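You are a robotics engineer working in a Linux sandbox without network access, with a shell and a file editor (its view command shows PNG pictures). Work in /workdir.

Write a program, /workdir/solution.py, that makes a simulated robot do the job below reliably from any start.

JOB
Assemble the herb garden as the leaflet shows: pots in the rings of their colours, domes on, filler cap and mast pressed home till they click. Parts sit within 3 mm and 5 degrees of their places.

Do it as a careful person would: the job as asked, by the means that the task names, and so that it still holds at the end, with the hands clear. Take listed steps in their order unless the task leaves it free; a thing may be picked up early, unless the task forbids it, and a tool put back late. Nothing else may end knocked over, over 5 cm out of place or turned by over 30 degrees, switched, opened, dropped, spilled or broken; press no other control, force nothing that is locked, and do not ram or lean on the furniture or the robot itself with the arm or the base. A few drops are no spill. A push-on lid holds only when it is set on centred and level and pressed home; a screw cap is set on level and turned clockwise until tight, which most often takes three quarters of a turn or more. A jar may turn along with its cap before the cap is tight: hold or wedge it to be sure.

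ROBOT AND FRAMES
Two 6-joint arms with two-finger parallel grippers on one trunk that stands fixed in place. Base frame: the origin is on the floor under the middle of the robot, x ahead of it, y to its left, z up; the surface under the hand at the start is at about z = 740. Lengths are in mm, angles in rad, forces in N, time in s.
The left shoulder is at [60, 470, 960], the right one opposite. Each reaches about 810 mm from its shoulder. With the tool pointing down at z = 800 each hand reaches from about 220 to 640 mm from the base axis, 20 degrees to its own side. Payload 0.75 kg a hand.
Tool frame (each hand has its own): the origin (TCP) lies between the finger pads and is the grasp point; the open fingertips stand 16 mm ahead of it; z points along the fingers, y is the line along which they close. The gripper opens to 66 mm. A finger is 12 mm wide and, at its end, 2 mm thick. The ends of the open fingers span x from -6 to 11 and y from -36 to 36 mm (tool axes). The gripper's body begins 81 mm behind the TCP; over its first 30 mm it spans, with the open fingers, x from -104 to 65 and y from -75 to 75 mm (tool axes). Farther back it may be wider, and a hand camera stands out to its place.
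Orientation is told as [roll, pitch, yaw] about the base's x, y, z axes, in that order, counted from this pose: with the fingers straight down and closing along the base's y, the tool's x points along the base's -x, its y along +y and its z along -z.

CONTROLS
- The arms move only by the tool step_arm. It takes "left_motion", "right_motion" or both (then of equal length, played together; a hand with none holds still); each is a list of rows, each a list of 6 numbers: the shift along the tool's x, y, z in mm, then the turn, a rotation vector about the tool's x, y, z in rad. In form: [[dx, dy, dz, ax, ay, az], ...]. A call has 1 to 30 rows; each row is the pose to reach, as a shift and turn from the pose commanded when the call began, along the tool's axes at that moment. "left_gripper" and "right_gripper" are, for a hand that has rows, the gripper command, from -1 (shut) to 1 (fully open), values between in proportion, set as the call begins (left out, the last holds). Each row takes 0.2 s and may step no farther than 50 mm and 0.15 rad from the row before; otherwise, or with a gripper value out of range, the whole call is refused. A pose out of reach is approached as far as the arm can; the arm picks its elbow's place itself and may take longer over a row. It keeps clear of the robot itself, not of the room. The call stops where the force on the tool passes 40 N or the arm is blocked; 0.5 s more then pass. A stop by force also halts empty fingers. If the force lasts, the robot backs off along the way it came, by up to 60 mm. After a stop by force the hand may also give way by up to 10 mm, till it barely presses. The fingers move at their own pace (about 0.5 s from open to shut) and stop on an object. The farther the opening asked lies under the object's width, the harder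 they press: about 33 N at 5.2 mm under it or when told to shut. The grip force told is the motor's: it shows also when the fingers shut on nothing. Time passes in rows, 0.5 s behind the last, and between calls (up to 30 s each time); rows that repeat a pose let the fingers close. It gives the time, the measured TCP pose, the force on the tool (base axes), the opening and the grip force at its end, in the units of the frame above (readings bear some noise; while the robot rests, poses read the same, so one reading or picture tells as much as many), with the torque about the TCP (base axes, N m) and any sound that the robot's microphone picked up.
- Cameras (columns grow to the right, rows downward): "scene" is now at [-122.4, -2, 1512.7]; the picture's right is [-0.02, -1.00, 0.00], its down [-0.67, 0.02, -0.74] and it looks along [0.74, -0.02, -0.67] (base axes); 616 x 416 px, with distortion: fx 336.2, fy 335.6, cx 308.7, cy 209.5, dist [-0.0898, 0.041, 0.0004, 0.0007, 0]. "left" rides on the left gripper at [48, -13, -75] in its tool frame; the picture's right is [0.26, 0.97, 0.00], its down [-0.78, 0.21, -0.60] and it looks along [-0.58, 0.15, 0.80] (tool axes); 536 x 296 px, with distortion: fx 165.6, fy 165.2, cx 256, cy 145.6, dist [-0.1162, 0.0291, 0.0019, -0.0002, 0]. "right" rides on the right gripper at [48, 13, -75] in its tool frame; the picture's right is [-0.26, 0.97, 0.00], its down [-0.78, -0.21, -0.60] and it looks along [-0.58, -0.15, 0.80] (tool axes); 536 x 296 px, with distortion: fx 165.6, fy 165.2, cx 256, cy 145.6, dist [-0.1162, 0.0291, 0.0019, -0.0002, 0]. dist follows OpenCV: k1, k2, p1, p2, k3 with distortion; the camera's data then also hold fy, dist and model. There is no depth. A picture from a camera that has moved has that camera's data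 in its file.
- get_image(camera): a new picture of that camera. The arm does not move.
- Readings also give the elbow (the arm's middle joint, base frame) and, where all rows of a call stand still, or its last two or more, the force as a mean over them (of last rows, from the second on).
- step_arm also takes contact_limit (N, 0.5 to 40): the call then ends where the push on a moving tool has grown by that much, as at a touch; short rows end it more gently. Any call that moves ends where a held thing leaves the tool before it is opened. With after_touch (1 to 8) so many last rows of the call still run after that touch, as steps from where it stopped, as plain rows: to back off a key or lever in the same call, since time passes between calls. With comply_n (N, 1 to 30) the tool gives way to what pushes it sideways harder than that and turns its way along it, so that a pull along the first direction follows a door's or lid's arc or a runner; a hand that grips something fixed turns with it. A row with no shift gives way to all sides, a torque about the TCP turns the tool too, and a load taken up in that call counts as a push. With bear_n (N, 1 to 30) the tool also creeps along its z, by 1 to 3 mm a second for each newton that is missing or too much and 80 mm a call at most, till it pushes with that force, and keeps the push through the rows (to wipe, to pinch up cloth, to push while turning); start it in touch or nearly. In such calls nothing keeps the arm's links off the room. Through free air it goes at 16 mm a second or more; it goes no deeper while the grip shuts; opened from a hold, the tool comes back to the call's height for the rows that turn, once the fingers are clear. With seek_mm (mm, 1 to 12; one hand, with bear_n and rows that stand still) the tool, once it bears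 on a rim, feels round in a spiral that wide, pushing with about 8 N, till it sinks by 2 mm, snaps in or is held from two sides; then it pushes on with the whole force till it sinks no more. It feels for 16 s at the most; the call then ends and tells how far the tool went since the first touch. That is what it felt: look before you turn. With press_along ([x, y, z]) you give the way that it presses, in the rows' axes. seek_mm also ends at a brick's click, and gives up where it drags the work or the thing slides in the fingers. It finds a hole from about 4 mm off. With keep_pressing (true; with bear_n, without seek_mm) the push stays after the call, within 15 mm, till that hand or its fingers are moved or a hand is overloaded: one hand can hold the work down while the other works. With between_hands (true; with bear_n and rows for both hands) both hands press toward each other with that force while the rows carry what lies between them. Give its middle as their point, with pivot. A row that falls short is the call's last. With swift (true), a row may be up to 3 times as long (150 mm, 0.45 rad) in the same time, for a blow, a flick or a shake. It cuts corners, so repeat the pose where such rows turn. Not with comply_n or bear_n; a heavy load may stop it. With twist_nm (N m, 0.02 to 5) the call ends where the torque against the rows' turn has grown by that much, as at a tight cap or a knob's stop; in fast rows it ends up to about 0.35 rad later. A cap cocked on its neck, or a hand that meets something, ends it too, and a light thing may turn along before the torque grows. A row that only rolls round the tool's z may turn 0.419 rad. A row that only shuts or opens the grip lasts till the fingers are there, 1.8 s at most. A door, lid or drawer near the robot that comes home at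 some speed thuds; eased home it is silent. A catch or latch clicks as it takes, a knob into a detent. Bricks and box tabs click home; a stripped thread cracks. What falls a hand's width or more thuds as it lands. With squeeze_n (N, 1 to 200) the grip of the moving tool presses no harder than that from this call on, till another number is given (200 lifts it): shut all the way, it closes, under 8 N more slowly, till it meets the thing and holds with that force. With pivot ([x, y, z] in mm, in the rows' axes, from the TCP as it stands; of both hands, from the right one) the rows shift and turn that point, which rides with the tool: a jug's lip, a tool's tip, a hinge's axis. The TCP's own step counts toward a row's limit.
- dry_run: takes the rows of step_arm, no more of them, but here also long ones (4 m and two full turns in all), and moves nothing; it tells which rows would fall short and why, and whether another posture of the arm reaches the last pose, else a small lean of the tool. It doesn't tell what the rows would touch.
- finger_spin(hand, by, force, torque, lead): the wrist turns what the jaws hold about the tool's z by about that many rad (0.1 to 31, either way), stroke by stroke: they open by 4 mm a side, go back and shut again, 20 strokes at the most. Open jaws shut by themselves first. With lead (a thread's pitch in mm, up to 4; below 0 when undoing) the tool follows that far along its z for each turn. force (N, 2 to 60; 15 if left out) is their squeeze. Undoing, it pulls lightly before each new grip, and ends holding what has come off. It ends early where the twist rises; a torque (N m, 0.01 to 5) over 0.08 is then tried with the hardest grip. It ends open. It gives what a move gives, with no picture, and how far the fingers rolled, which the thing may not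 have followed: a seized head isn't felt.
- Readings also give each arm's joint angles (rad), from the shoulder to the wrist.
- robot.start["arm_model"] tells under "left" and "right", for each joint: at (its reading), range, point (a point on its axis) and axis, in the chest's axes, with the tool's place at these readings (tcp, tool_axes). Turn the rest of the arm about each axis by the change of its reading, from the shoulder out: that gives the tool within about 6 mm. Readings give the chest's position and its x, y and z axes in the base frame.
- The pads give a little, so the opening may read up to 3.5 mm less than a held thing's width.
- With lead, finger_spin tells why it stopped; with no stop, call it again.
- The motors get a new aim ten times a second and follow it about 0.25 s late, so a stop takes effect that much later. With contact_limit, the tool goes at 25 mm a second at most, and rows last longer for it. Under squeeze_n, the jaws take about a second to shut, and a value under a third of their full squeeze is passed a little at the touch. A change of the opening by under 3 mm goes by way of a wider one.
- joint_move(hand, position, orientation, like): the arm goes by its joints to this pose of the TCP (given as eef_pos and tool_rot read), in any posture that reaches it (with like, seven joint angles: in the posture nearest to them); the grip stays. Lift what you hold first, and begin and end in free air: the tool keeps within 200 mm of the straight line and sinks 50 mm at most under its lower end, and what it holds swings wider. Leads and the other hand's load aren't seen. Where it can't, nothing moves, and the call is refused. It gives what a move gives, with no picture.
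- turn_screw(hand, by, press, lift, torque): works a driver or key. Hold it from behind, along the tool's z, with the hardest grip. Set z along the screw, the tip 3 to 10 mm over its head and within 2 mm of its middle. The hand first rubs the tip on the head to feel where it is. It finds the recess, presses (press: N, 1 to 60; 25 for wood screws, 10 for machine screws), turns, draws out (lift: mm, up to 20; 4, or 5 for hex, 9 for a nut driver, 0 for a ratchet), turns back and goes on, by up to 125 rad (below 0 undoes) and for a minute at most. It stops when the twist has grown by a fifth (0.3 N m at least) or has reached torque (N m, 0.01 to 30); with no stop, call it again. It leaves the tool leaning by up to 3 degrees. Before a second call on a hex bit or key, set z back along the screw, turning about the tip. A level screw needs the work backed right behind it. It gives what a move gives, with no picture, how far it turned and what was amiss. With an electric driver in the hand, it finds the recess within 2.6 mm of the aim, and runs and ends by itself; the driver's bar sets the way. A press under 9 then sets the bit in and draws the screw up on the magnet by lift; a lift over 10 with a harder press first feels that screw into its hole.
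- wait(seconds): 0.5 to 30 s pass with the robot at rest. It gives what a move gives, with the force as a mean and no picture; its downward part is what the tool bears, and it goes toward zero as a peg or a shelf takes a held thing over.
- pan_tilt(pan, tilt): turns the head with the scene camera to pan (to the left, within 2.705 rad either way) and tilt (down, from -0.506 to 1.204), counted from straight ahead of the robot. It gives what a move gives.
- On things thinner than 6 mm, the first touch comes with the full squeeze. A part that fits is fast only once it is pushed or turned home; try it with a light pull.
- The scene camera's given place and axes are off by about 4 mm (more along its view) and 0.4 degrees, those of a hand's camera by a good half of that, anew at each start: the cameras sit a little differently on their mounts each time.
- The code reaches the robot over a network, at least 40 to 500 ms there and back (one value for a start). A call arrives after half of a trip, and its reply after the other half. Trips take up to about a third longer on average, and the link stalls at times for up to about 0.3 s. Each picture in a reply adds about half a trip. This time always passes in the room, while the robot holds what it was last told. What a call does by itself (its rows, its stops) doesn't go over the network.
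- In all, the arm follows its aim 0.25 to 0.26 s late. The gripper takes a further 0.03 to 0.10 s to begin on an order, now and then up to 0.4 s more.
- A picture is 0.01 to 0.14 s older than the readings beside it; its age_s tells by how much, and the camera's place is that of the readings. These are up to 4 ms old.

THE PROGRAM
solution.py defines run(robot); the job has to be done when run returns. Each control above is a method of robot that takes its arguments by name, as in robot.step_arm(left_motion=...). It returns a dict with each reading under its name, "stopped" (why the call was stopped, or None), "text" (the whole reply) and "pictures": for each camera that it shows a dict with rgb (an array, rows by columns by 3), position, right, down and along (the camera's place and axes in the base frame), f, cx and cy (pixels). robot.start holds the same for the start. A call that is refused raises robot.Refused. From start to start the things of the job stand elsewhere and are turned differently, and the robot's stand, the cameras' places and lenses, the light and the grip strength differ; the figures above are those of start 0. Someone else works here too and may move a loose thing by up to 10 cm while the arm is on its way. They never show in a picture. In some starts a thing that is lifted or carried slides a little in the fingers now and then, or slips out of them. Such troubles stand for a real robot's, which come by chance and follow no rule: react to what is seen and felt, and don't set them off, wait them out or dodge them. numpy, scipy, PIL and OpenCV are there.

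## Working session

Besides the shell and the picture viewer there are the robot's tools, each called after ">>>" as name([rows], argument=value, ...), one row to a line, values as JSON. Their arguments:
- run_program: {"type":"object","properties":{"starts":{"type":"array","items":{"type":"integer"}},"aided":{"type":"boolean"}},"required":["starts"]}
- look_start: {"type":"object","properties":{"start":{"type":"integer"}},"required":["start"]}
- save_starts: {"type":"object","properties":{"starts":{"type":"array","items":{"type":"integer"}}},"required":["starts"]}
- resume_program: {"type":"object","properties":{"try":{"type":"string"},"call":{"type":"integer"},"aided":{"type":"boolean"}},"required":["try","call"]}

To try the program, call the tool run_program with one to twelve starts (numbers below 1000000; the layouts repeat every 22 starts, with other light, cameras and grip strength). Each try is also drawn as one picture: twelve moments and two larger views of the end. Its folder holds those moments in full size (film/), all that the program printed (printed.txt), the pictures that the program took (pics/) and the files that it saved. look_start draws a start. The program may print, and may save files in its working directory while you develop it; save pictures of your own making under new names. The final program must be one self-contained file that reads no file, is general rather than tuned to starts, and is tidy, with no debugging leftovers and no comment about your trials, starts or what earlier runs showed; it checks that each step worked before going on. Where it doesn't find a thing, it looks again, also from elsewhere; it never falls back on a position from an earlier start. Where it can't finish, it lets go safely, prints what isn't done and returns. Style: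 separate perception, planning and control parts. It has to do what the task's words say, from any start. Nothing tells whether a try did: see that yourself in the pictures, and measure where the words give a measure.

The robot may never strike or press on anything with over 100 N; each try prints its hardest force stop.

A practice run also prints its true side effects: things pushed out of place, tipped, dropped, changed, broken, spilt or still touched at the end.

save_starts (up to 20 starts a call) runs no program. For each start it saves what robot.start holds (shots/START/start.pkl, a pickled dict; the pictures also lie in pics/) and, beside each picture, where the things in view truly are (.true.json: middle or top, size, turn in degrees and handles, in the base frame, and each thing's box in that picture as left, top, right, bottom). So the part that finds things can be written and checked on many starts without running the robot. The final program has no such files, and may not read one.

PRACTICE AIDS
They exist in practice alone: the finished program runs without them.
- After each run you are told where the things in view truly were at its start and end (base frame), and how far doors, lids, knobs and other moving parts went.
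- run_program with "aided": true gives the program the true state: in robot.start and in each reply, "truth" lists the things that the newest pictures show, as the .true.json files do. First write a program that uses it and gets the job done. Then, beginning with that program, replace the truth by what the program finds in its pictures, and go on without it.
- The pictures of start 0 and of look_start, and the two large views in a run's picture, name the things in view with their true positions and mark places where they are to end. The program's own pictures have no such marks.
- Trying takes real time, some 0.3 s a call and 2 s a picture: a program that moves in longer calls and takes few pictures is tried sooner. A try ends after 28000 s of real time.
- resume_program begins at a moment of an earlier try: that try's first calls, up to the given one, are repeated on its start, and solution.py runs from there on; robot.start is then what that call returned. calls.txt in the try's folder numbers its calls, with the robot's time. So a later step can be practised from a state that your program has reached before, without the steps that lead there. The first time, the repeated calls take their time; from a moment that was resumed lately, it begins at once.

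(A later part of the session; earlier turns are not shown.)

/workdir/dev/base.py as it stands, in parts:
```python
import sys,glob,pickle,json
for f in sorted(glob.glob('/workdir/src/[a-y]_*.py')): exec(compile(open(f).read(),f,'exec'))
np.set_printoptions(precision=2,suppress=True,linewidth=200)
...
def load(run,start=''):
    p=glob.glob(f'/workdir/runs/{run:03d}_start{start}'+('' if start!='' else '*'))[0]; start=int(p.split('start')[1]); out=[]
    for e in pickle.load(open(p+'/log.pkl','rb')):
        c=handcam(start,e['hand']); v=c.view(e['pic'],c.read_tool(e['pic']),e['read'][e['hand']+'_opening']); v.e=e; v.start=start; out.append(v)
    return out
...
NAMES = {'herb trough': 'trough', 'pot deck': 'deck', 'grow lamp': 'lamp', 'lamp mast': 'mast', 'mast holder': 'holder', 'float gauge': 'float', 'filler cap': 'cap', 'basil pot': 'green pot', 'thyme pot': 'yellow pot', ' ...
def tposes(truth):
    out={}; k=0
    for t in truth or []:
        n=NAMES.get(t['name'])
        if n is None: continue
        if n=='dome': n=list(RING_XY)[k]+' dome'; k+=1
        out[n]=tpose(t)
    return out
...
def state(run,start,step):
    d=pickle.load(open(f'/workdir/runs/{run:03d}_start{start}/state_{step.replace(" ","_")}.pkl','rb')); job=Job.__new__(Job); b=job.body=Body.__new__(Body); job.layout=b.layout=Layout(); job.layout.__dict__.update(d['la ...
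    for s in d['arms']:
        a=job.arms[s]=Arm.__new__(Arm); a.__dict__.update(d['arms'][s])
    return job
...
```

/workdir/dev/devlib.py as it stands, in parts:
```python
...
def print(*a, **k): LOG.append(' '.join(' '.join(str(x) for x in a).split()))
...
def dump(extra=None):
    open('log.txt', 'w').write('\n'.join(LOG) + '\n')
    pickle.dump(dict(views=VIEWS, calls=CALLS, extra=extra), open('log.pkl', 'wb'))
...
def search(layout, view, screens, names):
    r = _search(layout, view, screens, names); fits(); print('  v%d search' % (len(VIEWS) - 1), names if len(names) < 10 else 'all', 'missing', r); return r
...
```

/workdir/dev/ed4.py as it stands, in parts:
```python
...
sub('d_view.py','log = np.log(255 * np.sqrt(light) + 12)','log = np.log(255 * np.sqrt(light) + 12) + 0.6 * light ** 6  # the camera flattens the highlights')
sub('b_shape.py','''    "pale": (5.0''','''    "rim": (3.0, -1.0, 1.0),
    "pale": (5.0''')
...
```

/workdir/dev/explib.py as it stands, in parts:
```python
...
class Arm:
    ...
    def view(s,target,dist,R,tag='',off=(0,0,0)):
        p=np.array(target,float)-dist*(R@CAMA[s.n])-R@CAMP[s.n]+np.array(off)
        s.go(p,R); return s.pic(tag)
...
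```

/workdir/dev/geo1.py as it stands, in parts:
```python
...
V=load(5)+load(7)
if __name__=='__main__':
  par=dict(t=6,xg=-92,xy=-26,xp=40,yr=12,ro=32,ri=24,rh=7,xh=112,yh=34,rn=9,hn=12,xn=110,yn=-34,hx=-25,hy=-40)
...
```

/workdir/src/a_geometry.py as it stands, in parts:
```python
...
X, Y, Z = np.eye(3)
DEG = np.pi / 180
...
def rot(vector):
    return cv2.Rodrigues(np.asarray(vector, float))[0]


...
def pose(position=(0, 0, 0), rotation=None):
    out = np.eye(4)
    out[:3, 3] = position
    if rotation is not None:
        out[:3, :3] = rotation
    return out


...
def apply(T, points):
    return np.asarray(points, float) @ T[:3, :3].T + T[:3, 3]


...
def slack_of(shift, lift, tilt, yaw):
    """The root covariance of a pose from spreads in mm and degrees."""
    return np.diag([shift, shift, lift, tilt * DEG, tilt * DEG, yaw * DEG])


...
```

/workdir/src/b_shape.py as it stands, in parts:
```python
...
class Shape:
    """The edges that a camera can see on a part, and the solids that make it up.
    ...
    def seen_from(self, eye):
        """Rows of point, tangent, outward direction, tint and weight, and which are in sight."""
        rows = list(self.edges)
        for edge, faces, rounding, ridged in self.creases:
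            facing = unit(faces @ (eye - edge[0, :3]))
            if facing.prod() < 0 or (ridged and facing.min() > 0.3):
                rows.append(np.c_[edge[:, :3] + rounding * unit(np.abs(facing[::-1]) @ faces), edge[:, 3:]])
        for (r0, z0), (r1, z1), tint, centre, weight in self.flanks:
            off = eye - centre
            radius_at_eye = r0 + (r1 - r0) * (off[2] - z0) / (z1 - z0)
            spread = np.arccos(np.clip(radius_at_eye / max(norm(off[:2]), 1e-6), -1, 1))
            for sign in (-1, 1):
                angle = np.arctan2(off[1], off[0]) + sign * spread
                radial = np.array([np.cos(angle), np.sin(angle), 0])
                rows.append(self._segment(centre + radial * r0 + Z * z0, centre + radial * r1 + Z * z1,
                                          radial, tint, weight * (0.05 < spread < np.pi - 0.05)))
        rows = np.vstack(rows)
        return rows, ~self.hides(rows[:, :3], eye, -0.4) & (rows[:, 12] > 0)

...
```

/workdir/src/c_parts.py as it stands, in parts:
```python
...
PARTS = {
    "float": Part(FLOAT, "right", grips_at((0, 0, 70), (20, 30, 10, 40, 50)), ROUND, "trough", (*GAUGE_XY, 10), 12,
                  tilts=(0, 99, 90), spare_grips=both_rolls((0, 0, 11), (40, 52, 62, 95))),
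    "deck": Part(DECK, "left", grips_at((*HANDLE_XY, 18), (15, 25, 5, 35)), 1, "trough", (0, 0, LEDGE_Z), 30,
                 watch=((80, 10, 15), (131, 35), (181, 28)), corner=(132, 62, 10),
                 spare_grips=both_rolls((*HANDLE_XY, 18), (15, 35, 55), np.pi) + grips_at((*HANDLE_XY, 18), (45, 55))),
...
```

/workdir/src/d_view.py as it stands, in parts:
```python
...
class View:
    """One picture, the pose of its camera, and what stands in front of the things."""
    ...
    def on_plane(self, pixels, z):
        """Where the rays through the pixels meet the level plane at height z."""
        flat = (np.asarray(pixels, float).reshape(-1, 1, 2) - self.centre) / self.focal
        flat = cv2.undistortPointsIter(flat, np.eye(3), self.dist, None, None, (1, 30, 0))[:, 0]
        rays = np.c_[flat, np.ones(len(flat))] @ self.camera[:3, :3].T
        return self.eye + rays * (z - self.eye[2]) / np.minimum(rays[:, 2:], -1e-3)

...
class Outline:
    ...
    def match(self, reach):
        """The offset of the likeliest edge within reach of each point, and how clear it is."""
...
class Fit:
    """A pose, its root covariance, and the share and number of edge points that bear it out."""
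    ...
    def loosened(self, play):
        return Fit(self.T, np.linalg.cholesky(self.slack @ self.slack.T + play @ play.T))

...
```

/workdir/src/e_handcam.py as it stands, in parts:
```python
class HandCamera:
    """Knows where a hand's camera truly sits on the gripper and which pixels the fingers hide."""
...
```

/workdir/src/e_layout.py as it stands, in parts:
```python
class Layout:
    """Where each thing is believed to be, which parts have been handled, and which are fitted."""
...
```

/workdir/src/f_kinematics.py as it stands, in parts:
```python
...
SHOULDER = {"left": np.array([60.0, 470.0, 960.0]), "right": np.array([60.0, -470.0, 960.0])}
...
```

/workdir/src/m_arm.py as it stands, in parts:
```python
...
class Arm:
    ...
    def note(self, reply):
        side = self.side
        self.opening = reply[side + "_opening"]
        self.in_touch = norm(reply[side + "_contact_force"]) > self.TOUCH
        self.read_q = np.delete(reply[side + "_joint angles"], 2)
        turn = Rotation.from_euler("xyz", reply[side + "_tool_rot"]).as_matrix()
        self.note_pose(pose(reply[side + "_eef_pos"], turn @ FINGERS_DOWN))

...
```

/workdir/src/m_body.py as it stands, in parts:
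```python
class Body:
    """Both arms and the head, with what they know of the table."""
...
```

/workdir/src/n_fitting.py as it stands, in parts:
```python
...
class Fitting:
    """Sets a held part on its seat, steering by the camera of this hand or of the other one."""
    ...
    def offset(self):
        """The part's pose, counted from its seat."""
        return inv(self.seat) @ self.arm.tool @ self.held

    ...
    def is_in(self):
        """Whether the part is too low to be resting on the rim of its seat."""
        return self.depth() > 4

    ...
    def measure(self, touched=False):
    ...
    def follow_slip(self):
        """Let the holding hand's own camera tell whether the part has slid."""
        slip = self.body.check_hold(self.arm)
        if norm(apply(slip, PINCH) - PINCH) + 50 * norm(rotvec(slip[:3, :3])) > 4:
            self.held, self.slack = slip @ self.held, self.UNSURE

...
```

```bash
cd /workdir; cat src/i_choices.py; ls -la runs/033_start358/ | head -20; nproc; df -h /workdir | tail -1
```

```text
HOVER = 22.0
REGRASPS = 4


def backed(tool, distance):
    """The pose on the way in to a grip, which runs between straight down and along the fingers."""
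    return shifted(tool, distance * unit(Z - tool[:3, 2]))


def effort(side, poses, room, opening):
    """How awkward the poses are for the arm; infinite if one is out of reach or touches something."""
    postures = [posture(side, poses[0])]
    if postures[0] is None or follow(side, postures[0], straight(poses[0], poses[-1])) is None:
        return np.inf
    postures += [posture(side, tool, postures[0]) for tool in poses[1:]]
    if any(q is None for q in postures):
        return np.inf
    gap = room.gaps([arm_balls(side, q, opening) for q in postures]).min()
    q, wrist_bend = postures[0], min(abs(q[4]) for q in postures)
    strain = (max(max(stretch(side, tool) for tool in poses) - 540, 0) / 25) ** 2 + (max(q[1] - 1.02, 0) / 0.06) ** 2
    return np.inf if gap < 0.5 else strain + 8 * np.exp(-gap / 4) + 0.4 * (q[3] ** 2 + q[5] ** 2) + 0.1 / wrist_bend ** 2


def easiest(options, cost):
    """The least cost and the option that has it."""
    costs = [cost(option) for option in options]
    return min(costs), options[int(np.argmin(costs))]


def taking_effort(side, tool, room, opening):
    return effort(side, [tool, lifted(tool, 45), backed(tool, 20), backed(tool, 45), backed(tool, 70)], room, opening)


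def best_turn(part, seat, held, room):
    """The effort and the turn of the part with which it is best set on its seat."""
    def cost(turn):
        tool = seat @ turn @ inv(held)
        return effort(part.hand, [tool, backed(tool, 20), backed(tool, 50), lifted(tool, part.entry + HOVER)],
                      room, grip_width(part.shape, inv(held)) + 8)

    return easiest(part.turns, cost)


def best_grip(part, lies, seat, room):
    """The effort and the tool's pose in the part's frame that serve best both to take it and to set it."""
    plans = []
    for rank, grip in enumerate(part.grips):
        opening = grip_width(part.shape, grip) + 12
        taking, turn = easiest(part.turns, lambda t: taking_effort(part.hand, lies @ t @ grip, room, opening))
        plans.append((0.4 * rank + taking + best_turn(part, seat, inv(grip), room)[0], turn @ grip))
        if plans[-1][0] < 0.4 * rank + 1.0:
            break
    return min(plans, key=lambda plan: plan[0])


def best_touch(side, point, room):
    """The effort and the tool's pose with which the shut fingertips best come down on the point."""
    tools = [leaning(point, bearing(side, point), lean * DEG) @ pose(-FINGERTIP) for lean in (15, 25, 35, 45)]
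    return easiest(tools, lambda tool: taking_effort(side, tool, room, 0))


def best_viewpoint(side, target, distance, turn, lean, room):
    """A clear viewpoint near the one that is turned so far from the arm's own bearing."""
    def candidate(change):
        extra_turn, extra_lean, extra_distance = change
        return viewpoint(side, target, distance + extra_distance,
                         bearing(side, target) + turn + extra_turn * DEG, lean + extra_lean * DEG)

    def cost(change):
        q = posture(side, candidate(change))
        gap = -1 if q is None else room.gaps([arm_balls(side, q, 66)])[0]
        return np.inf if gap < 12 else norm(np.divide(change, (15, 10, 20))) + max(30 - gap, 0) / 4

    for leans in ((0, -10, 10, 20), (-25, -40, -55)):
        least, change = easiest(list(itertools.product((0, -15, 15, -30, 30), leans, (0, 20, 45, 80))), cost)
        if least < np.inf:
            return candidate(change)
    return None


def clear_spots(side, room, count=4):
    """The roomiest spots of the table within easy reach, some way apart."""
    spots = np.array([SHOULDER[side] * (1, 1, 0) + (reach * np.cos(angle), reach * np.sin(angle), TABLE_Z + 20)
                      for reach in (430, 480, 380, 530, 330, 580) for angle in np.arange(-1.1, 1.15, 0.1)])
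    spots, chosen = spots[np.abs(spots[:, 1]) < 450], []
    for spot in spots[np.argsort(-clearance(room.things, spots, 100.0), kind="stable")]:
        if all(norm(spot - other) > 110 for other in chosen):
            chosen.append(spot)
    return chosen[:count]


class Regrasp:
    """Plans how a part that cannot be fitted as it lies is set down anew, several times over if need be.

    For each grip and each place on the table it works out the effort that still lies ahead from there.
    """

    def __init__(self, part, seat, room):
        self.part, self.room, self.grips = part, room, part.grips + part.spare_grips
        outline = part.shape.hull_points()
        stops = [(upright(*spot[:2], 0, yaw * DEG) @ part.shape.resting(tilt), 5 + 2 * rank)
                 for spot in clear_spots(part.hand, room) for yaw in range(0, 360, 30)
                 for rank, tilt in enumerate(part.tilts)]
        stops = [stop for stop in stops if clearance(room.things, apply(stop[0], outline)).min() > 20]
        self.places, tolls = [place for place, _ in stops], [toll for _, toll in stops]
        quarter_turns = part.turns[::max(len(part.turns) // 4, 1)]
        reaching = np.reshape([self.best_tool(place, grip, quarter_turns[:4 if abs(place[2, 2]) < 0.9 else 1])[0]
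                               for place in self.places for grip in self.grips], (-1, len(self.grips)))
        self.after_grip = np.r_[[rank / 2 + best_turn(part, seat, inv(grip), room)[0]
                                 for rank, grip in enumerate(part.grips)], [np.inf] * len(part.spare_grips)]
        for _ in range(REGRASPS):
            self.after_place = tolls + (reaching + self.after_grip).min(1)
            self.after_grip = np.vstack([self.after_grip, reaching + self.after_place[:, None]]).min(0)

    def best_tool(self, place, grip, turns):
        """The effort and the tool's pose with which the part is best gripped like that at the place."""
        tools = [place @ turn @ grip for turn in turns]
        from_above = [tool for tool in tools if tool[2, 2] < -0.4 and abs(tool[2, 1]) < 0.55]
        if not from_above:
            return np.inf, None
        opening = grip_width(self.part.shape, grip) + 12
        return easiest(from_above, lambda tool: taking_effort(self.part.hand, tool, self.room, opening))

    def next_grip(self, lies):
        """The tool's pose in the part's frame by which to take it, or None."""
        options = [self.best_tool(lies, grip, self.part.turns) for grip in self.grips]
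        costs = self.after_grip + [cost for cost, _ in options]
        return inv(lies) @ options[costs.argmin()][1] if costs.min() < np.inf else None

    def next_place(self, held):
        """The place where to set the held part down and the tool's pose for it; any place, if none leads on.

        Where the fingers would meet the table first, they let go just above it.
        """
        best, least = (None, None), np.inf
        places = sorted(zip(self.places, self.after_place.clip(0, 200)), key=lambda pair: pair[1])
        for drop, (place, ahead) in itertools.product((0, 8), places):
            if ahead + 10 * drop < least:
                cost, tool = self.best_tool(lifted(place, drop), inv(held), self.part.turns)
                if ahead + 10 * drop + cost < least:
                    best, least = (place, tool), ahead + 10 * drop + cost
        return best


def farthest_reach(trough):
    """The most that an arm must stretch to fit a part with the trough standing there."""
    where, most = {"trough": trough}, 0.0
    for name, part in PARTS.items():
        where[name] = where[part.base] @ part.seat
        above = lifted(where[name], part.entry + HOVER)
        turns = part.turns[::max(len(part.turns) // 8, 1)]
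        most = max(most, min(stretch(part.hand, above @ turn @ grip) for turn in turns for grip in part.grips[:2]))
    return most


def best_trough_place(start, things):
    """Where to draw the trough so that both arms reach all of it and it touches nothing on its way."""
    outline = TROUGH.hull_points()

    def cost(goal):
        twist = twist_between(start, goal)
        return (max(farthest_reach(goal) - 545, 0) / 10) ** 2 + norm(twist[:3]) / 80 + (twist[5] / (15 * DEG)) ** 2

    def crowding(goal):
        way = np.vstack([apply(T, outline) for T in straight(start, goal, 40)])
        return (max(22 - clearance(things, way).min(), 0) / 4) ** 2

    goals = [upright(x, y, TABLE_Z, yaw * DEG)
             for x in range(360, 431, 14) for y in range(-50, 31, 10) for yaw in range(-114, -83, 6)]
    best, least = start, cost(start)
    for own, goal in sorted(((cost(goal), goal) for goal in goals), key=lambda pair: pair[0]):
        if own < least and own + crowding(goal) < least:
            best, least = goal, own + crowding(goal)
    return best
total 250464
drwxr-xr-x   4 agent agent      4096 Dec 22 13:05 .
drwxr-xr-x 137 agent agent      4096 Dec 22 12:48 ..
-rw-r--r--   1 agent agent     20124 Jan  1  1970 calls.txt
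drwxr-xr-x   2 agent agent      4096 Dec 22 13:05 film
-rw-r--r--   1 agent agent   1370145 Jan  1  1970 film.png
-rw-r--r--   1 agent agent 210862648 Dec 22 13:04 log.pkl
-rw-r--r--   1 agent agent     45821 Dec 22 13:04 log.txt
drwxr-xr-x   2 agent agent     36864 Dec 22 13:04 pics
-rw-r--r--   1 agent agent        70 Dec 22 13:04 printed.txt
-rw-r--r--   1 agent agent    116217 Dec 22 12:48 solution.py
-rw-r--r--   1 agent agent   1906770 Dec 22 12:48 state_calibration.pkl
-rw-r--r--   1 agent agent   1909828 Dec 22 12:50 state_cap.pkl
-rw-r--r--   1 agent agent   1909661 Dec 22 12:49 state_deck.pkl
-rw-r--r--   1 agent agent   1909661 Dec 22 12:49 state_drawing.pkl
-rw-r--r--   1 agent agent   1909489 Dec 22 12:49 state_float.pkl
-rw-r--r--   1 agent agent   1909844 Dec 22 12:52 state_green_dome.pkl
-rw-r--r--   1 agent agent   1909832 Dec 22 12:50 state_green_pot.pkl
-rw-r--r--   1 agent agent   1909861 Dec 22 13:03 state_lamp.pkl
-rw-r--r--   1 agent agent   1909857 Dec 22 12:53 state_mast.pkl
2
/dev/vda        252G  6.9G   75G   9% /
```

```bash
cd /workdir/dev; cat > rp_extract.py <<'E'
# rp_extract.py RUN name start... : compact fitting sequences for offline replay
from base import *
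import re,os
run,name=int(sys.argv[1]),sys.argv[2]
os.makedirs('/workdir/seq',exist_ok=True)
for start in map(int,sys.argv[3:]):
    d=f'/workdir/runs/{run:03d}_start{start}'; L=pickle.load(open(d+'/log.pkl','rb')); log=open(d+'/log.txt').read()
    for m in re.finditer(r'^== (%s\d?): .*?(?=^== |\Z)'%name,log,re.S|re.M):
        job=state(run,start,m.group(1)); ev=[]
        for l in m.group(0).split('\n'):
            k=re.match(r'v(\d+) (holds|off)',l)
            if k:
                e=L['views'][int(k.group(1))]
                o=[c['out'] for c in L['calls'][:e['call']] if 'right_eef_pos' in c['out']][-1]
                tools={}
                for s,a in job.arms.items():
                    a.note(o); tools[s]=(a.tool,a.opening)
                tools[e['hand']]=(e['tool'],e['opening'])
                ev.append(dict(kind=k.group(2),e=e,tools=tools,line=l,i=int(k.group(1))))
            elif l.startswith('INSERT'): ev.append(dict(kind=l))
            elif 'attempt' in l: break
        pickle.dump(dict(ev=ev,where=job.layout.where,fitted=job.layout.fitted),open(f'/workdir/seq/{run}_{start}_{m.group(1)}.pkl','wb'))
E
python rp_extract.py 33 mast 334 339 342 356 358 362 343 344; python rp_extract.py 33 lamp 334 339 342 356 358 362 343 344; du -sh ../seq; ls ../seq | wc -l
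cat > rp.py <<'E'
# replay of Fitting.measure on logged views
from base import *
class FA:
    def __init__(s,side): s.side=side; s.cargo=None
    def look(s): return s.view
CAM={}
def mkview(e,key):
    k=(key,e['hand'])
    if k not in CAM:
        c=HandCamera.__new__(HandCamera); c.mount=e['mount']; w=View(e['pic'],pose(rotation=rot(X*np.pi))); c.size=w.rgb.shape[1::-1]
        px=np.stack(np.meshgrid(*(np.arange(0.5,n,2) for n in c.size)),-1); c.rays=apply(c.mount@w.camera,w.on_plane(px,-200)); c.masks={}; CAM[k]=c
    return CAM[k].view(e['pic'],e['tool'],e['opening'])
def true_off(truth,name):
    key=[k for k,v in NAMES.items() if v==name][0]; W=tposes(truth); ts=[t for t in truth if t['name']==key]
    if 'trough' not in W or not ts: return np.full(3,np.nan)
    S=W['trough']; ch=[]; n=name
    while n!='trough': ch.append(n); n=PARTS[n].base
    for n in ch[::-1]: S=S@PARTS[n].seat
    return apply(inv(S),ts[0]['centre'])
MID={'mast':(0,0,115),'lamp':(0,-39.5,15)}
def replay(path,name,verbose=False,limit=40):
    D=pickle.load(open(path,'rb')); b=Body.__new__(Body); b.layout=Layout(); b.layout.where=dict(D['where']); b.layout.where.pop(name,None); b.layout.fitted=[n for n in D['fitted'] if n!=name]
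    b.arms={s:FA(s) for s in SHOULDER}; arm=b.arms[PARTS[name].hand]; arm.cargo=name; f=None; out=[]; pend=False; n=0; key=path.split('_')[1]
    for x in D['ev']:
        if x['kind'].startswith('INSERT'):
            if x['kind'].endswith('True'): break
            continue
        if f is None and x['kind']=='holds':
            arm.held=inv(x['e']['tool'])@max(x['e']['fits'],key=lambda t:t[2]*t[3])[1]; continue
        for s,a in b.arms.items(): a.tool,a.opening=x['tools'][s]
        b.arms[x['e']['hand']].view=v=mkview(x['e'],key)
        if f is None: f=Fitting(b,arm)
        if x['kind']=='holds':
            if n==2 and not getattr(f,'bear',0): f.follow_slip(); f.bear=1
            else: pend=True
            continue
        try: f.measure(touched=pend)
        except Setback as s: print(path,x['i'],s); break
        n+=1; T=f.offset(); tr=true_off(x['e']['truth'],name); err=apply(T,MID[name])-tr
        eye=apply(inv(f.seat),v.eye); az=np.degrees(np.arctan2(eye[1],eye[0]))
        out.append(np.r_[err,az,pend,T[2,3],n,x['i']])
        if verbose: print(x['i'],'az %.0f'%az,'T' if pend else ' ','off',T[:3,3],'tilt',T[:2,2]/DEG,'err',err)
        if pend and not f.is_in(): f.slack=Fit(f.seat,f.slack).loosened(0.5*f.UNSURE).slack
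        pend=False
        if n>=limit: break
    return np.array(out)
def bench(name,pat='*',limit=14):
    A=[]
    for p in sorted(glob.glob(f'/workdir/seq/{pat}_{name}*.pkl')):
        o=replay(p,name,limit=limit); o=o[(o[:,6]>3)&(o[:,4]==0)]
        if len(o): A.append(np.nanmean(o[:,:3],0)); print(p.split('/')[-1],len(o),A[-1],np.nanstd(o[:,:3],0),'az',np.unique(np.round(o[:,3]/4)*4))
    A=np.array(A); print('mean',A.mean(0),'std',A.std(0))
if __name__=='__main__': bench(sys.argv[1],*sys.argv[2:3])
E
time python rp.py mast
```

```text
434M	../seq
41
33_334_mast.pkl 10 [ 0.11  0.46 -1.25] [0.36 0.47 1.13] az [-156. -104. -100.]
33_334_mast1.pkl 7 [ 0.14  0.57 -1.4 ] [0.28 0.52 2.08] az [-156. -104.]
33_334_mast2.pkl 10 [-0.38  0.89  1.83] [0.32 0.89 1.26] az [-156. -104.]
33_334_mast3.pkl 4 [-0.64  0.31  2.36] [0.43 0.61 0.17] az [-156. -104.]
33_339_mast.pkl 6 [-0.7  -0.21  2.27] [0.26 0.4  0.22] az [-156. -104.]
33_339_mast1.pkl 8 [-0.67  0.03  2.36] [0.38 0.96 0.65] az [-156. -104.]
33_339_mast2.pkl 10 [0.9  0.09 2.74] [0.73 0.67 0.53] az [-156. -104.]
33_339_mast3.pkl 3 [-0.01  0.63  2.49] [0.6  0.85 0.16] az [-156. -104.]
33_342_mast.pkl 10 [-0.04  0.43  2.79] [0.68 0.28 0.6 ] az [-160. -104.]
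33_342_mast1.pkl 4 [-0.26  0.3   2.41] [0.18 0.27 0.67] az [-156. -120. -104.]
33_342_mast2.pkl 5 [ 1.37  1.77 -0.95] [0.43 0.36 0.63] az [-156. -104.]
33_342_mast3.pkl 10 [-0.01  0.92  2.01] [0.45 0.59 0.92] az [-160. -104.]
33_343_mast.pkl 6 [-0.43  0.15  1.66] [0.53 0.32 0.46] az [-160. -156. -104.]
33_343_mast1.pkl 5 [-1.26 -0.74  1.15] [0.19 0.2  0.34] az [-156. -104.]
33_343_mast2.pkl 4 [-0.85 -0.5   1.38] [0.4  0.25 0.35] az [-156. -104.]
33_343_mast3.pkl 10 [-0.35  0.28  1.16] [0.37 0.54 0.37] az [-160. -104.]
33_344_mast.pkl 4 [0.56 0.82 0.21] [0.17 0.29 0.4 ] az [-160. -104.]
33_344_mast1.pkl 10 [ 0.37 -0.05 -1.87] [0.68 0.36 1.03] az [-160. -156. -104.]
33_344_mast2.pkl 2 [-1.16 -0.03  2.81] [0.39 0.   0.18] az [-160. -104.]
33_344_mast3.pkl 4 [0.36 0.99 2.53] [0.35 0.36 0.25] az [-160. -104.]
33_344_mast4.pkl 7 [0.29 0.25 2.96] [0.35 0.61 0.22] az [-160. -104.]
33_356_mast.pkl 2 [ 1.29  1.91 -0.15] [0.31 0.07 0.18] az [-160. -104.]
33_356_mast1.pkl 10 [ 1.41  1.22 -1.  ] [0.43 0.63 1.22] az [-160. -120. -104.]
33_356_mast2.pkl 4 [1.52 1.34 1.38] [0.38 0.2  0.21] az [-160. -104.]
33_356_mast3.pkl 4 [1.02 1.17 1.33] [0.07 0.24 0.34] az [-160. -104.]
33_358_mast.pkl 10 [1.65 0.91 1.71] [0.59 0.63 0.52] az [-156. -104.]
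33_358_mast1.pkl 10 [ 1.08 -0.1  -0.39] [0.97 0.68 1.23] az [-156. -104.]
33_358_mast2.pkl 5 [ 1.46 -0.18  0.29] [0.15 0.27 0.31] az [-156. -104.]
33_358_mast3.pkl 10 [ 1.86  0.1  -0.47] [0.39 0.42 1.13] az [-156. -104.]
33_362_mast.pkl 10 [ 0.82 -0.09  3.45] [0.3  0.61 0.48] az [-160. -156. -104.]
33_362_mast1.pkl 11 [1.84 0.2  2.81] [0.46 0.5  0.42] az [-156. -104.]
33_362_mast2.pkl 9 [1.46 0.52 0.72] [0.72 0.26 1.13] az [-156. -104.]
33_362_mast3.pkl 9 [0.25 0.69 2.93] [0.36 0.39 0.42] az [-156. -104.]
mean [0.39 0.46 1.28] std [0.9  0.6  1.48]
real	1m27.458s
user	2m52.409s
sys	0m0.422s
```

```bash
cd /workdir/dev; cat > rp1.py <<'E'
import os; os.environ['OMP_NUM_THREADS']=os.environ['OPENBLAS_NUM_THREADS']='1'
import base,rp,inspect,re,textwrap
from rp import *
cv2.setNumThreads(1)
def zero(start,name='mast'):
    log=open(f'/workdir/runs/033_start{start}/log.txt').read(); Z=[]
    for l in log.split('\n'):
        m=re.search(r'TRUE \[ ?(\S+) (\S+) (\S+) ?\]',l)
        if m and ((' off ' in l and 'mast' in l and 'lamp' not in l and float(m.group(3))<25) or l.startswith('TOP')): Z.append([float(m.group(1)),float(m.group(2)),0])
    return np.mean(Z,0)
def bench2(label,limit=14):
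    A={}; B=[]
    for p in sorted(glob.glob(f'/workdir/seq/33_*_mast*.pkl')):
        s=p.split('_')[1]; o=replay(p,'mast',limit=limit); o=o[(o[:,6]>3)&(o[:,4]==0)]
        e=o[:,:3]+zero(s); A.setdefault(s,[]).append(np.nanmean(e,0)); B.append(e)
    print(label); 
    for s,a in A.items(): print('  ',s,np.mean(a,0),np.std(a,0))
    a=np.vstack(list(A.values())); print('  rms of means',np.sqrt((a**2).mean(0)),'mean',a.mean(0),'rms all',np.sqrt(np.nanmean(np.vstack(B)**2,0)))
def patch(file,old,new):
    s=open('/workdir/src/'+file).read(); assert old in s; ns=dict(base.__dict__); exec(s.replace(old,new),ns); return ns
if __name__=='__main__':
    v=sys.argv[1]
    if 'r' in v: Shape.seen_from=patch('b_shape.py','facing.min() > 0.3','facing.min() > 0.17')['Shape'].seen_from
    if 'z' in v: Fitting.DRIFT=slack_of(0.3,0.2,0.25,0.25)
    bench2(v)
E
(python rp1.py - > /tmp/a.txt & python rp1.py r > /tmp/b.txt; wait); cat /tmp/a.txt /tmp/b.txt
```

```text
-
   334 [-1.58  1.4   0.38] [0.33 0.21 1.72]
   339 [0.23 0.7  2.47] [0.65 0.31 0.18]
   342 [0.51 0.98 1.56] [0.64 0.58 1.48]
   343 [-0.23 -0.21  1.34] [0.36 0.43 0.21]
   344 [0.01 0.54 1.33] [0.63 0.43 1.89]
   356 [0.89 0.72 0.39] [0.18 0.3  1.01]
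   358 [0.69 0.26 0.28] [0.29 0.43 0.88]
   362 [0.47 0.21 2.48] [0.61 0.3  1.04]
  rms of means [0.88 0.83 1.96] mean [0.12 0.58 1.28] rms all [1.   0.96 2.16]
r
   334 [-2.05  1.37  2.88] [0.16 0.35 0.15]
   339 [0.22 0.66 2.42] [0.66 0.28 0.17]
   342 [-0.1   0.74  2.92] [0.07 0.32 0.26]
   343 [-0.24 -0.25  1.58] [0.36 0.42 0.28]
   344 [-0.51  0.33  2.6 ] [0.67 0.35 0.81]
   356 [-0.53  0.52  2.75] [0.18 0.27 0.23]
   358 [-0.39 -0.23  2.12] [0.3  0.27 0.38]
   362 [-0.22 -0.07  3.18] [0.6  0.28 0.4 ]
  rms of means [0.9  0.72 2.63] mean [-0.48  0.38  2.56] rms all [0.98 0.84 2.71]
```

```bash
cd /workdir/dev; grep -n ridged ../src/c_parts.py; python rp.py lamp; sed -i 's/facing.min() > 0.3)/facing.min() > 0.17)/' ../src/b_shape.py; python rp.py lamp; for s in 334 339 342 356 358 362 343 344; do awk '/^== lamp:/,/^== pressing lamp/' ../runs/033_start$s/log.txt | grep -c " off "; done | tr '\n' ' '; awk '/^== mast:/,/^== pressing mast/' ../runs/033_start334/log.txt | cut -c1-150 | tail -32
```

```text
140:    shape.block((-7.9, 7.9), (-7.9, 7.9), (0, TENON_Z), "any", weight=0.7, ridged=True)
33_334_lamp.pkl 2 [-0.51  0.18  0.41] [0.31 0.07 0.43] az [-20.  24.]
33_339_lamp.pkl 7 [ 0.49 -0.32  0.45] [0.58 0.38 0.45] az [-36.  20.]
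33_342_lamp.pkl 2 [-0.34 -0.2   0.31] [0.38 0.06 0.12] az [-24.  20.]
33_343_lamp.pkl 1 [ 0.49 -0.09  0.2 ] [0. 0. 0.] az [-24.]
33_344_lamp.pkl 2 [-0.86 -0.01  0.7 ] [0.03 0.03 0.02] az [-40.  20.]
33_356_lamp.pkl 2 [-0.12 -0.6   0.15] [0.21 0.13 0.29] az [-24.  20.]
33_358_lamp.pkl 2 [-0.98 -0.75 -0.26] [0.36 0.09 0.39] az [-24.  24.]
33_362_lamp.pkl 2 [-0.12  0.7   0.1 ] [0.05 0.35 0.27] az [-20.  24.]
mean [-0.24 -0.14  0.26] std [0.52 0.43 0.27]
33_334_lamp.pkl 2 [-0.51  0.18  0.41] [0.31 0.07 0.43] az [-20.  24.]
33_339_lamp.pkl 7 [ 0.49 -0.32  0.45] [0.58 0.38 0.45] az [-36.  20.]
33_342_lamp.pkl 2 [-0.34 -0.2   0.31] [0.38 0.06 0.12] az [-24.  20.]
33_343_lamp.pkl 1 [ 0.49 -0.09  0.2 ] [0. 0. 0.] az [-24.]
33_344_lamp.pkl 2 [-0.86 -0.01  0.7 ] [0.03 0.03 0.02] az [-40.  20.]
33_356_lamp.pkl 2 [-0.12 -0.6   0.15] [0.21 0.13 0.29] az [-24.  20.]
33_358_lamp.pkl 2 [-0.98 -0.75 -0.26] [0.36 0.09 0.39] az [-24.  24.]
33_362_lamp.pkl 2 [-0.12  0.7   0.1 ] [0.05 0.35 0.27] az [-20.  24.]
mean [-0.24 -0.14  0.26] std [0.52 0.43 0.27]
7 12 7 7 7 7 6 7 v163 off [ 2.62 -2.3 55.9 ] rot [-0.21 -0.5 0.55] F [1.4, 0.6, 0.6] trough 0.89/153 | mast 0.82/153 TRUE [ 2.72 -3.43 54. ] tilt 1
v164 off [ 0.52 0.99 57.88] rot [ 0.14 -0.52 0.12] F [0.2, 0.3, 0.9] trough 0.91/162 | mast 0.85/157 TRUE [ 1.48 0.38 55. ] tilt 0
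v165 off [ 2.5 0.65 55.95] rot [-0.2 0.07 0.18] F [-1.3, -1.1, -0.4] trough 0.92/161 | mast 0.83/159 TRUE [ 2.43 0.69 54. ] tilt 0
v166 off [ 0.17 -1.89 54.64] rot [0.07 0.09 0.18] F [0.2, 0.0, 0.5] trough 0.89/152 | mast 0.81/156 TRUE [ 0.2 -2.14 52. ] tilt 0
v167 off [ 4.26 0.15 54.77] rot [-0.41 0.27 0.09] F [1.2, 1.1, 1.3] trough 0.91/159 | mast 0.85/168 TRUE [ 3.69 0.04 52. ] tilt 1
v168 off [ 1.94 -0.94 55.48] rot [-0.18 0.28 0.06] F [-2.8, -2.4, -1.1] trough 0.91/156 | mast 0.82/158 TRUE [ 1.79 -0.57 53. ] tilt 0
v169 off [ 2.2 -0.21 55.1 ] rot [-0.65 0.08 -0.04] F [-3.0, -2.2, 0.8] trough 0.95/132 | mast 0.74/106 | mast 0.70/101 TRUE [ 0.84 -0.88 53. ] tilt 0
v170 holds mast opening 15.5 tilt 0.5 slip [-0.11 -0. 0.04] 0.7 mast 0.87/89
v171 off [ 1.85 1.03 43.11] rot [-0.17 -0.21 -0.28] F [0.8, 0.5, 2.1] trough 0.88/138 | mast 0.75/99 | mast 0.73/95 TRUE [ 0.53 0.07 42. ] tilt 0
v172 holds mast opening 15.5 tilt 1.1 slip [-0.46 -0.09 0.29] 1.3 mast 0.92/98
v173 off [ 0.4 1.87 33.07] rot [-0.8 0.09 -0.54] F [0.5, 0.4, 3.0] trough 0.88/141 | mast 0.66/90 | mast 0.71/95 TRUE [-0.73 0.71 32. ] tilt 1
v174 holds mast opening 15.5 tilt 1.3 slip [-0.47 -0.05 0.33] 1.8 mast 0.87/96
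v175 off [ 1.01 1.68 16.83] rot [-1.4 -0.1 -0.2] F [-0.7, -0.2, 2.7] trough 0.93/136 | mast 0.69/85 | mast 0.70/86 TRUE [-1.68 0.4 15. ] tilt 1
INSERT mast True
PRESS 16.8 12 moved [ 1.4 0.67 -5.87] F [-2.1, -3.3, 7.8] open
v176 holds mast opening 15.5 tilt 1.6 slip [-0.69 -0.24 0.19] 1.2 mast 0.85/92
v177 off [ 1.63 3.09 10.89] rot [-2.09 -0.39 -1.18] F [-2.1, -3.3, 7.8] trough 0.94/138 | mast 0.69/85 | mast 0.69/85 TRUE [-2.94 1.04 10. ] tilt 2
PRESS 10.9 12 moved [ 0.55 -0.47 -2.19] F [-4.0, -7.1, 6.7] open
v178 holds mast opening 15.5 tilt 2.3 slip [ 0.21 0.06 -0.47] 1.2 mast 0.85/92
v179 off [ 3.9 3.76 10.04] rot [-2.93 -0.26 -2.09] F [-4.0, -7.1, 6.7] trough 0.93/134 | mast 0.72/90 | mast 0.71/88 TRUE [-3.25 1.99 8. ] tilt 2
PRESS 10.0 15 moved [-0.69 -0.59 -2.19] F [-3.5, -5.8, 10.6] open
v180 holds mast opening 15.5 tilt 2.7 slip [ 0.08 0.11 -1.08] 1.3 mast 0.83/90
v181 off [2.1 3.45 8.5 ] rot [-2.43 -0.17 -2.82] F [-3.5, -5.8, 10.6] trough 0.95/137 | mast 0.73/87 | mast 0.76/91 TRUE [-3.25 1.99 7. ] tilt 2
PRESS 8.5 15 moved [-0.64 -0.59 -1.71] F [-8.9, -8.9, 6.3] open
v182 holds mast opening 15.5 tilt 3.0 slip [ 0.36 0.08 -0.63] 0.8 mast 0.86/89
v183 off [2.84 2.9 6.78] rot [-2.73 -0.33 -3.42] F [-8.9, -8.9, 6.3] trough 0.95/136 | mast 0.76/90 | mast 0.76/89 TRUE [-3.25 1.99 6. ] tilt 2
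PRESS 6.8 20 moved [-1.1 -0.81 -2.65] F [-4.2, -6.4, 6.3] open
v184 holds mast opening 15.5 tilt 2.9 slip [-0.29 -0.04 -1.35] 0.4 mast 0.82/81
v185 off [2.13 2.32 5.23] rot [-2.23 -0.29 -3.69] F [-4.2, -6.4, 6.3] trough 0.95/133 | mast 0.73/80 | mast 0.74/82 TRUE [-1.99 1.35 4. ] tilt 2
[406 step_arm] ['heard: snap']
PRESS 5.2 25 moved [-3.13 -2.21 -8.06] F [-7.3, -8.1, 3.2] shut
== pressing mast: call 410, t=631
```

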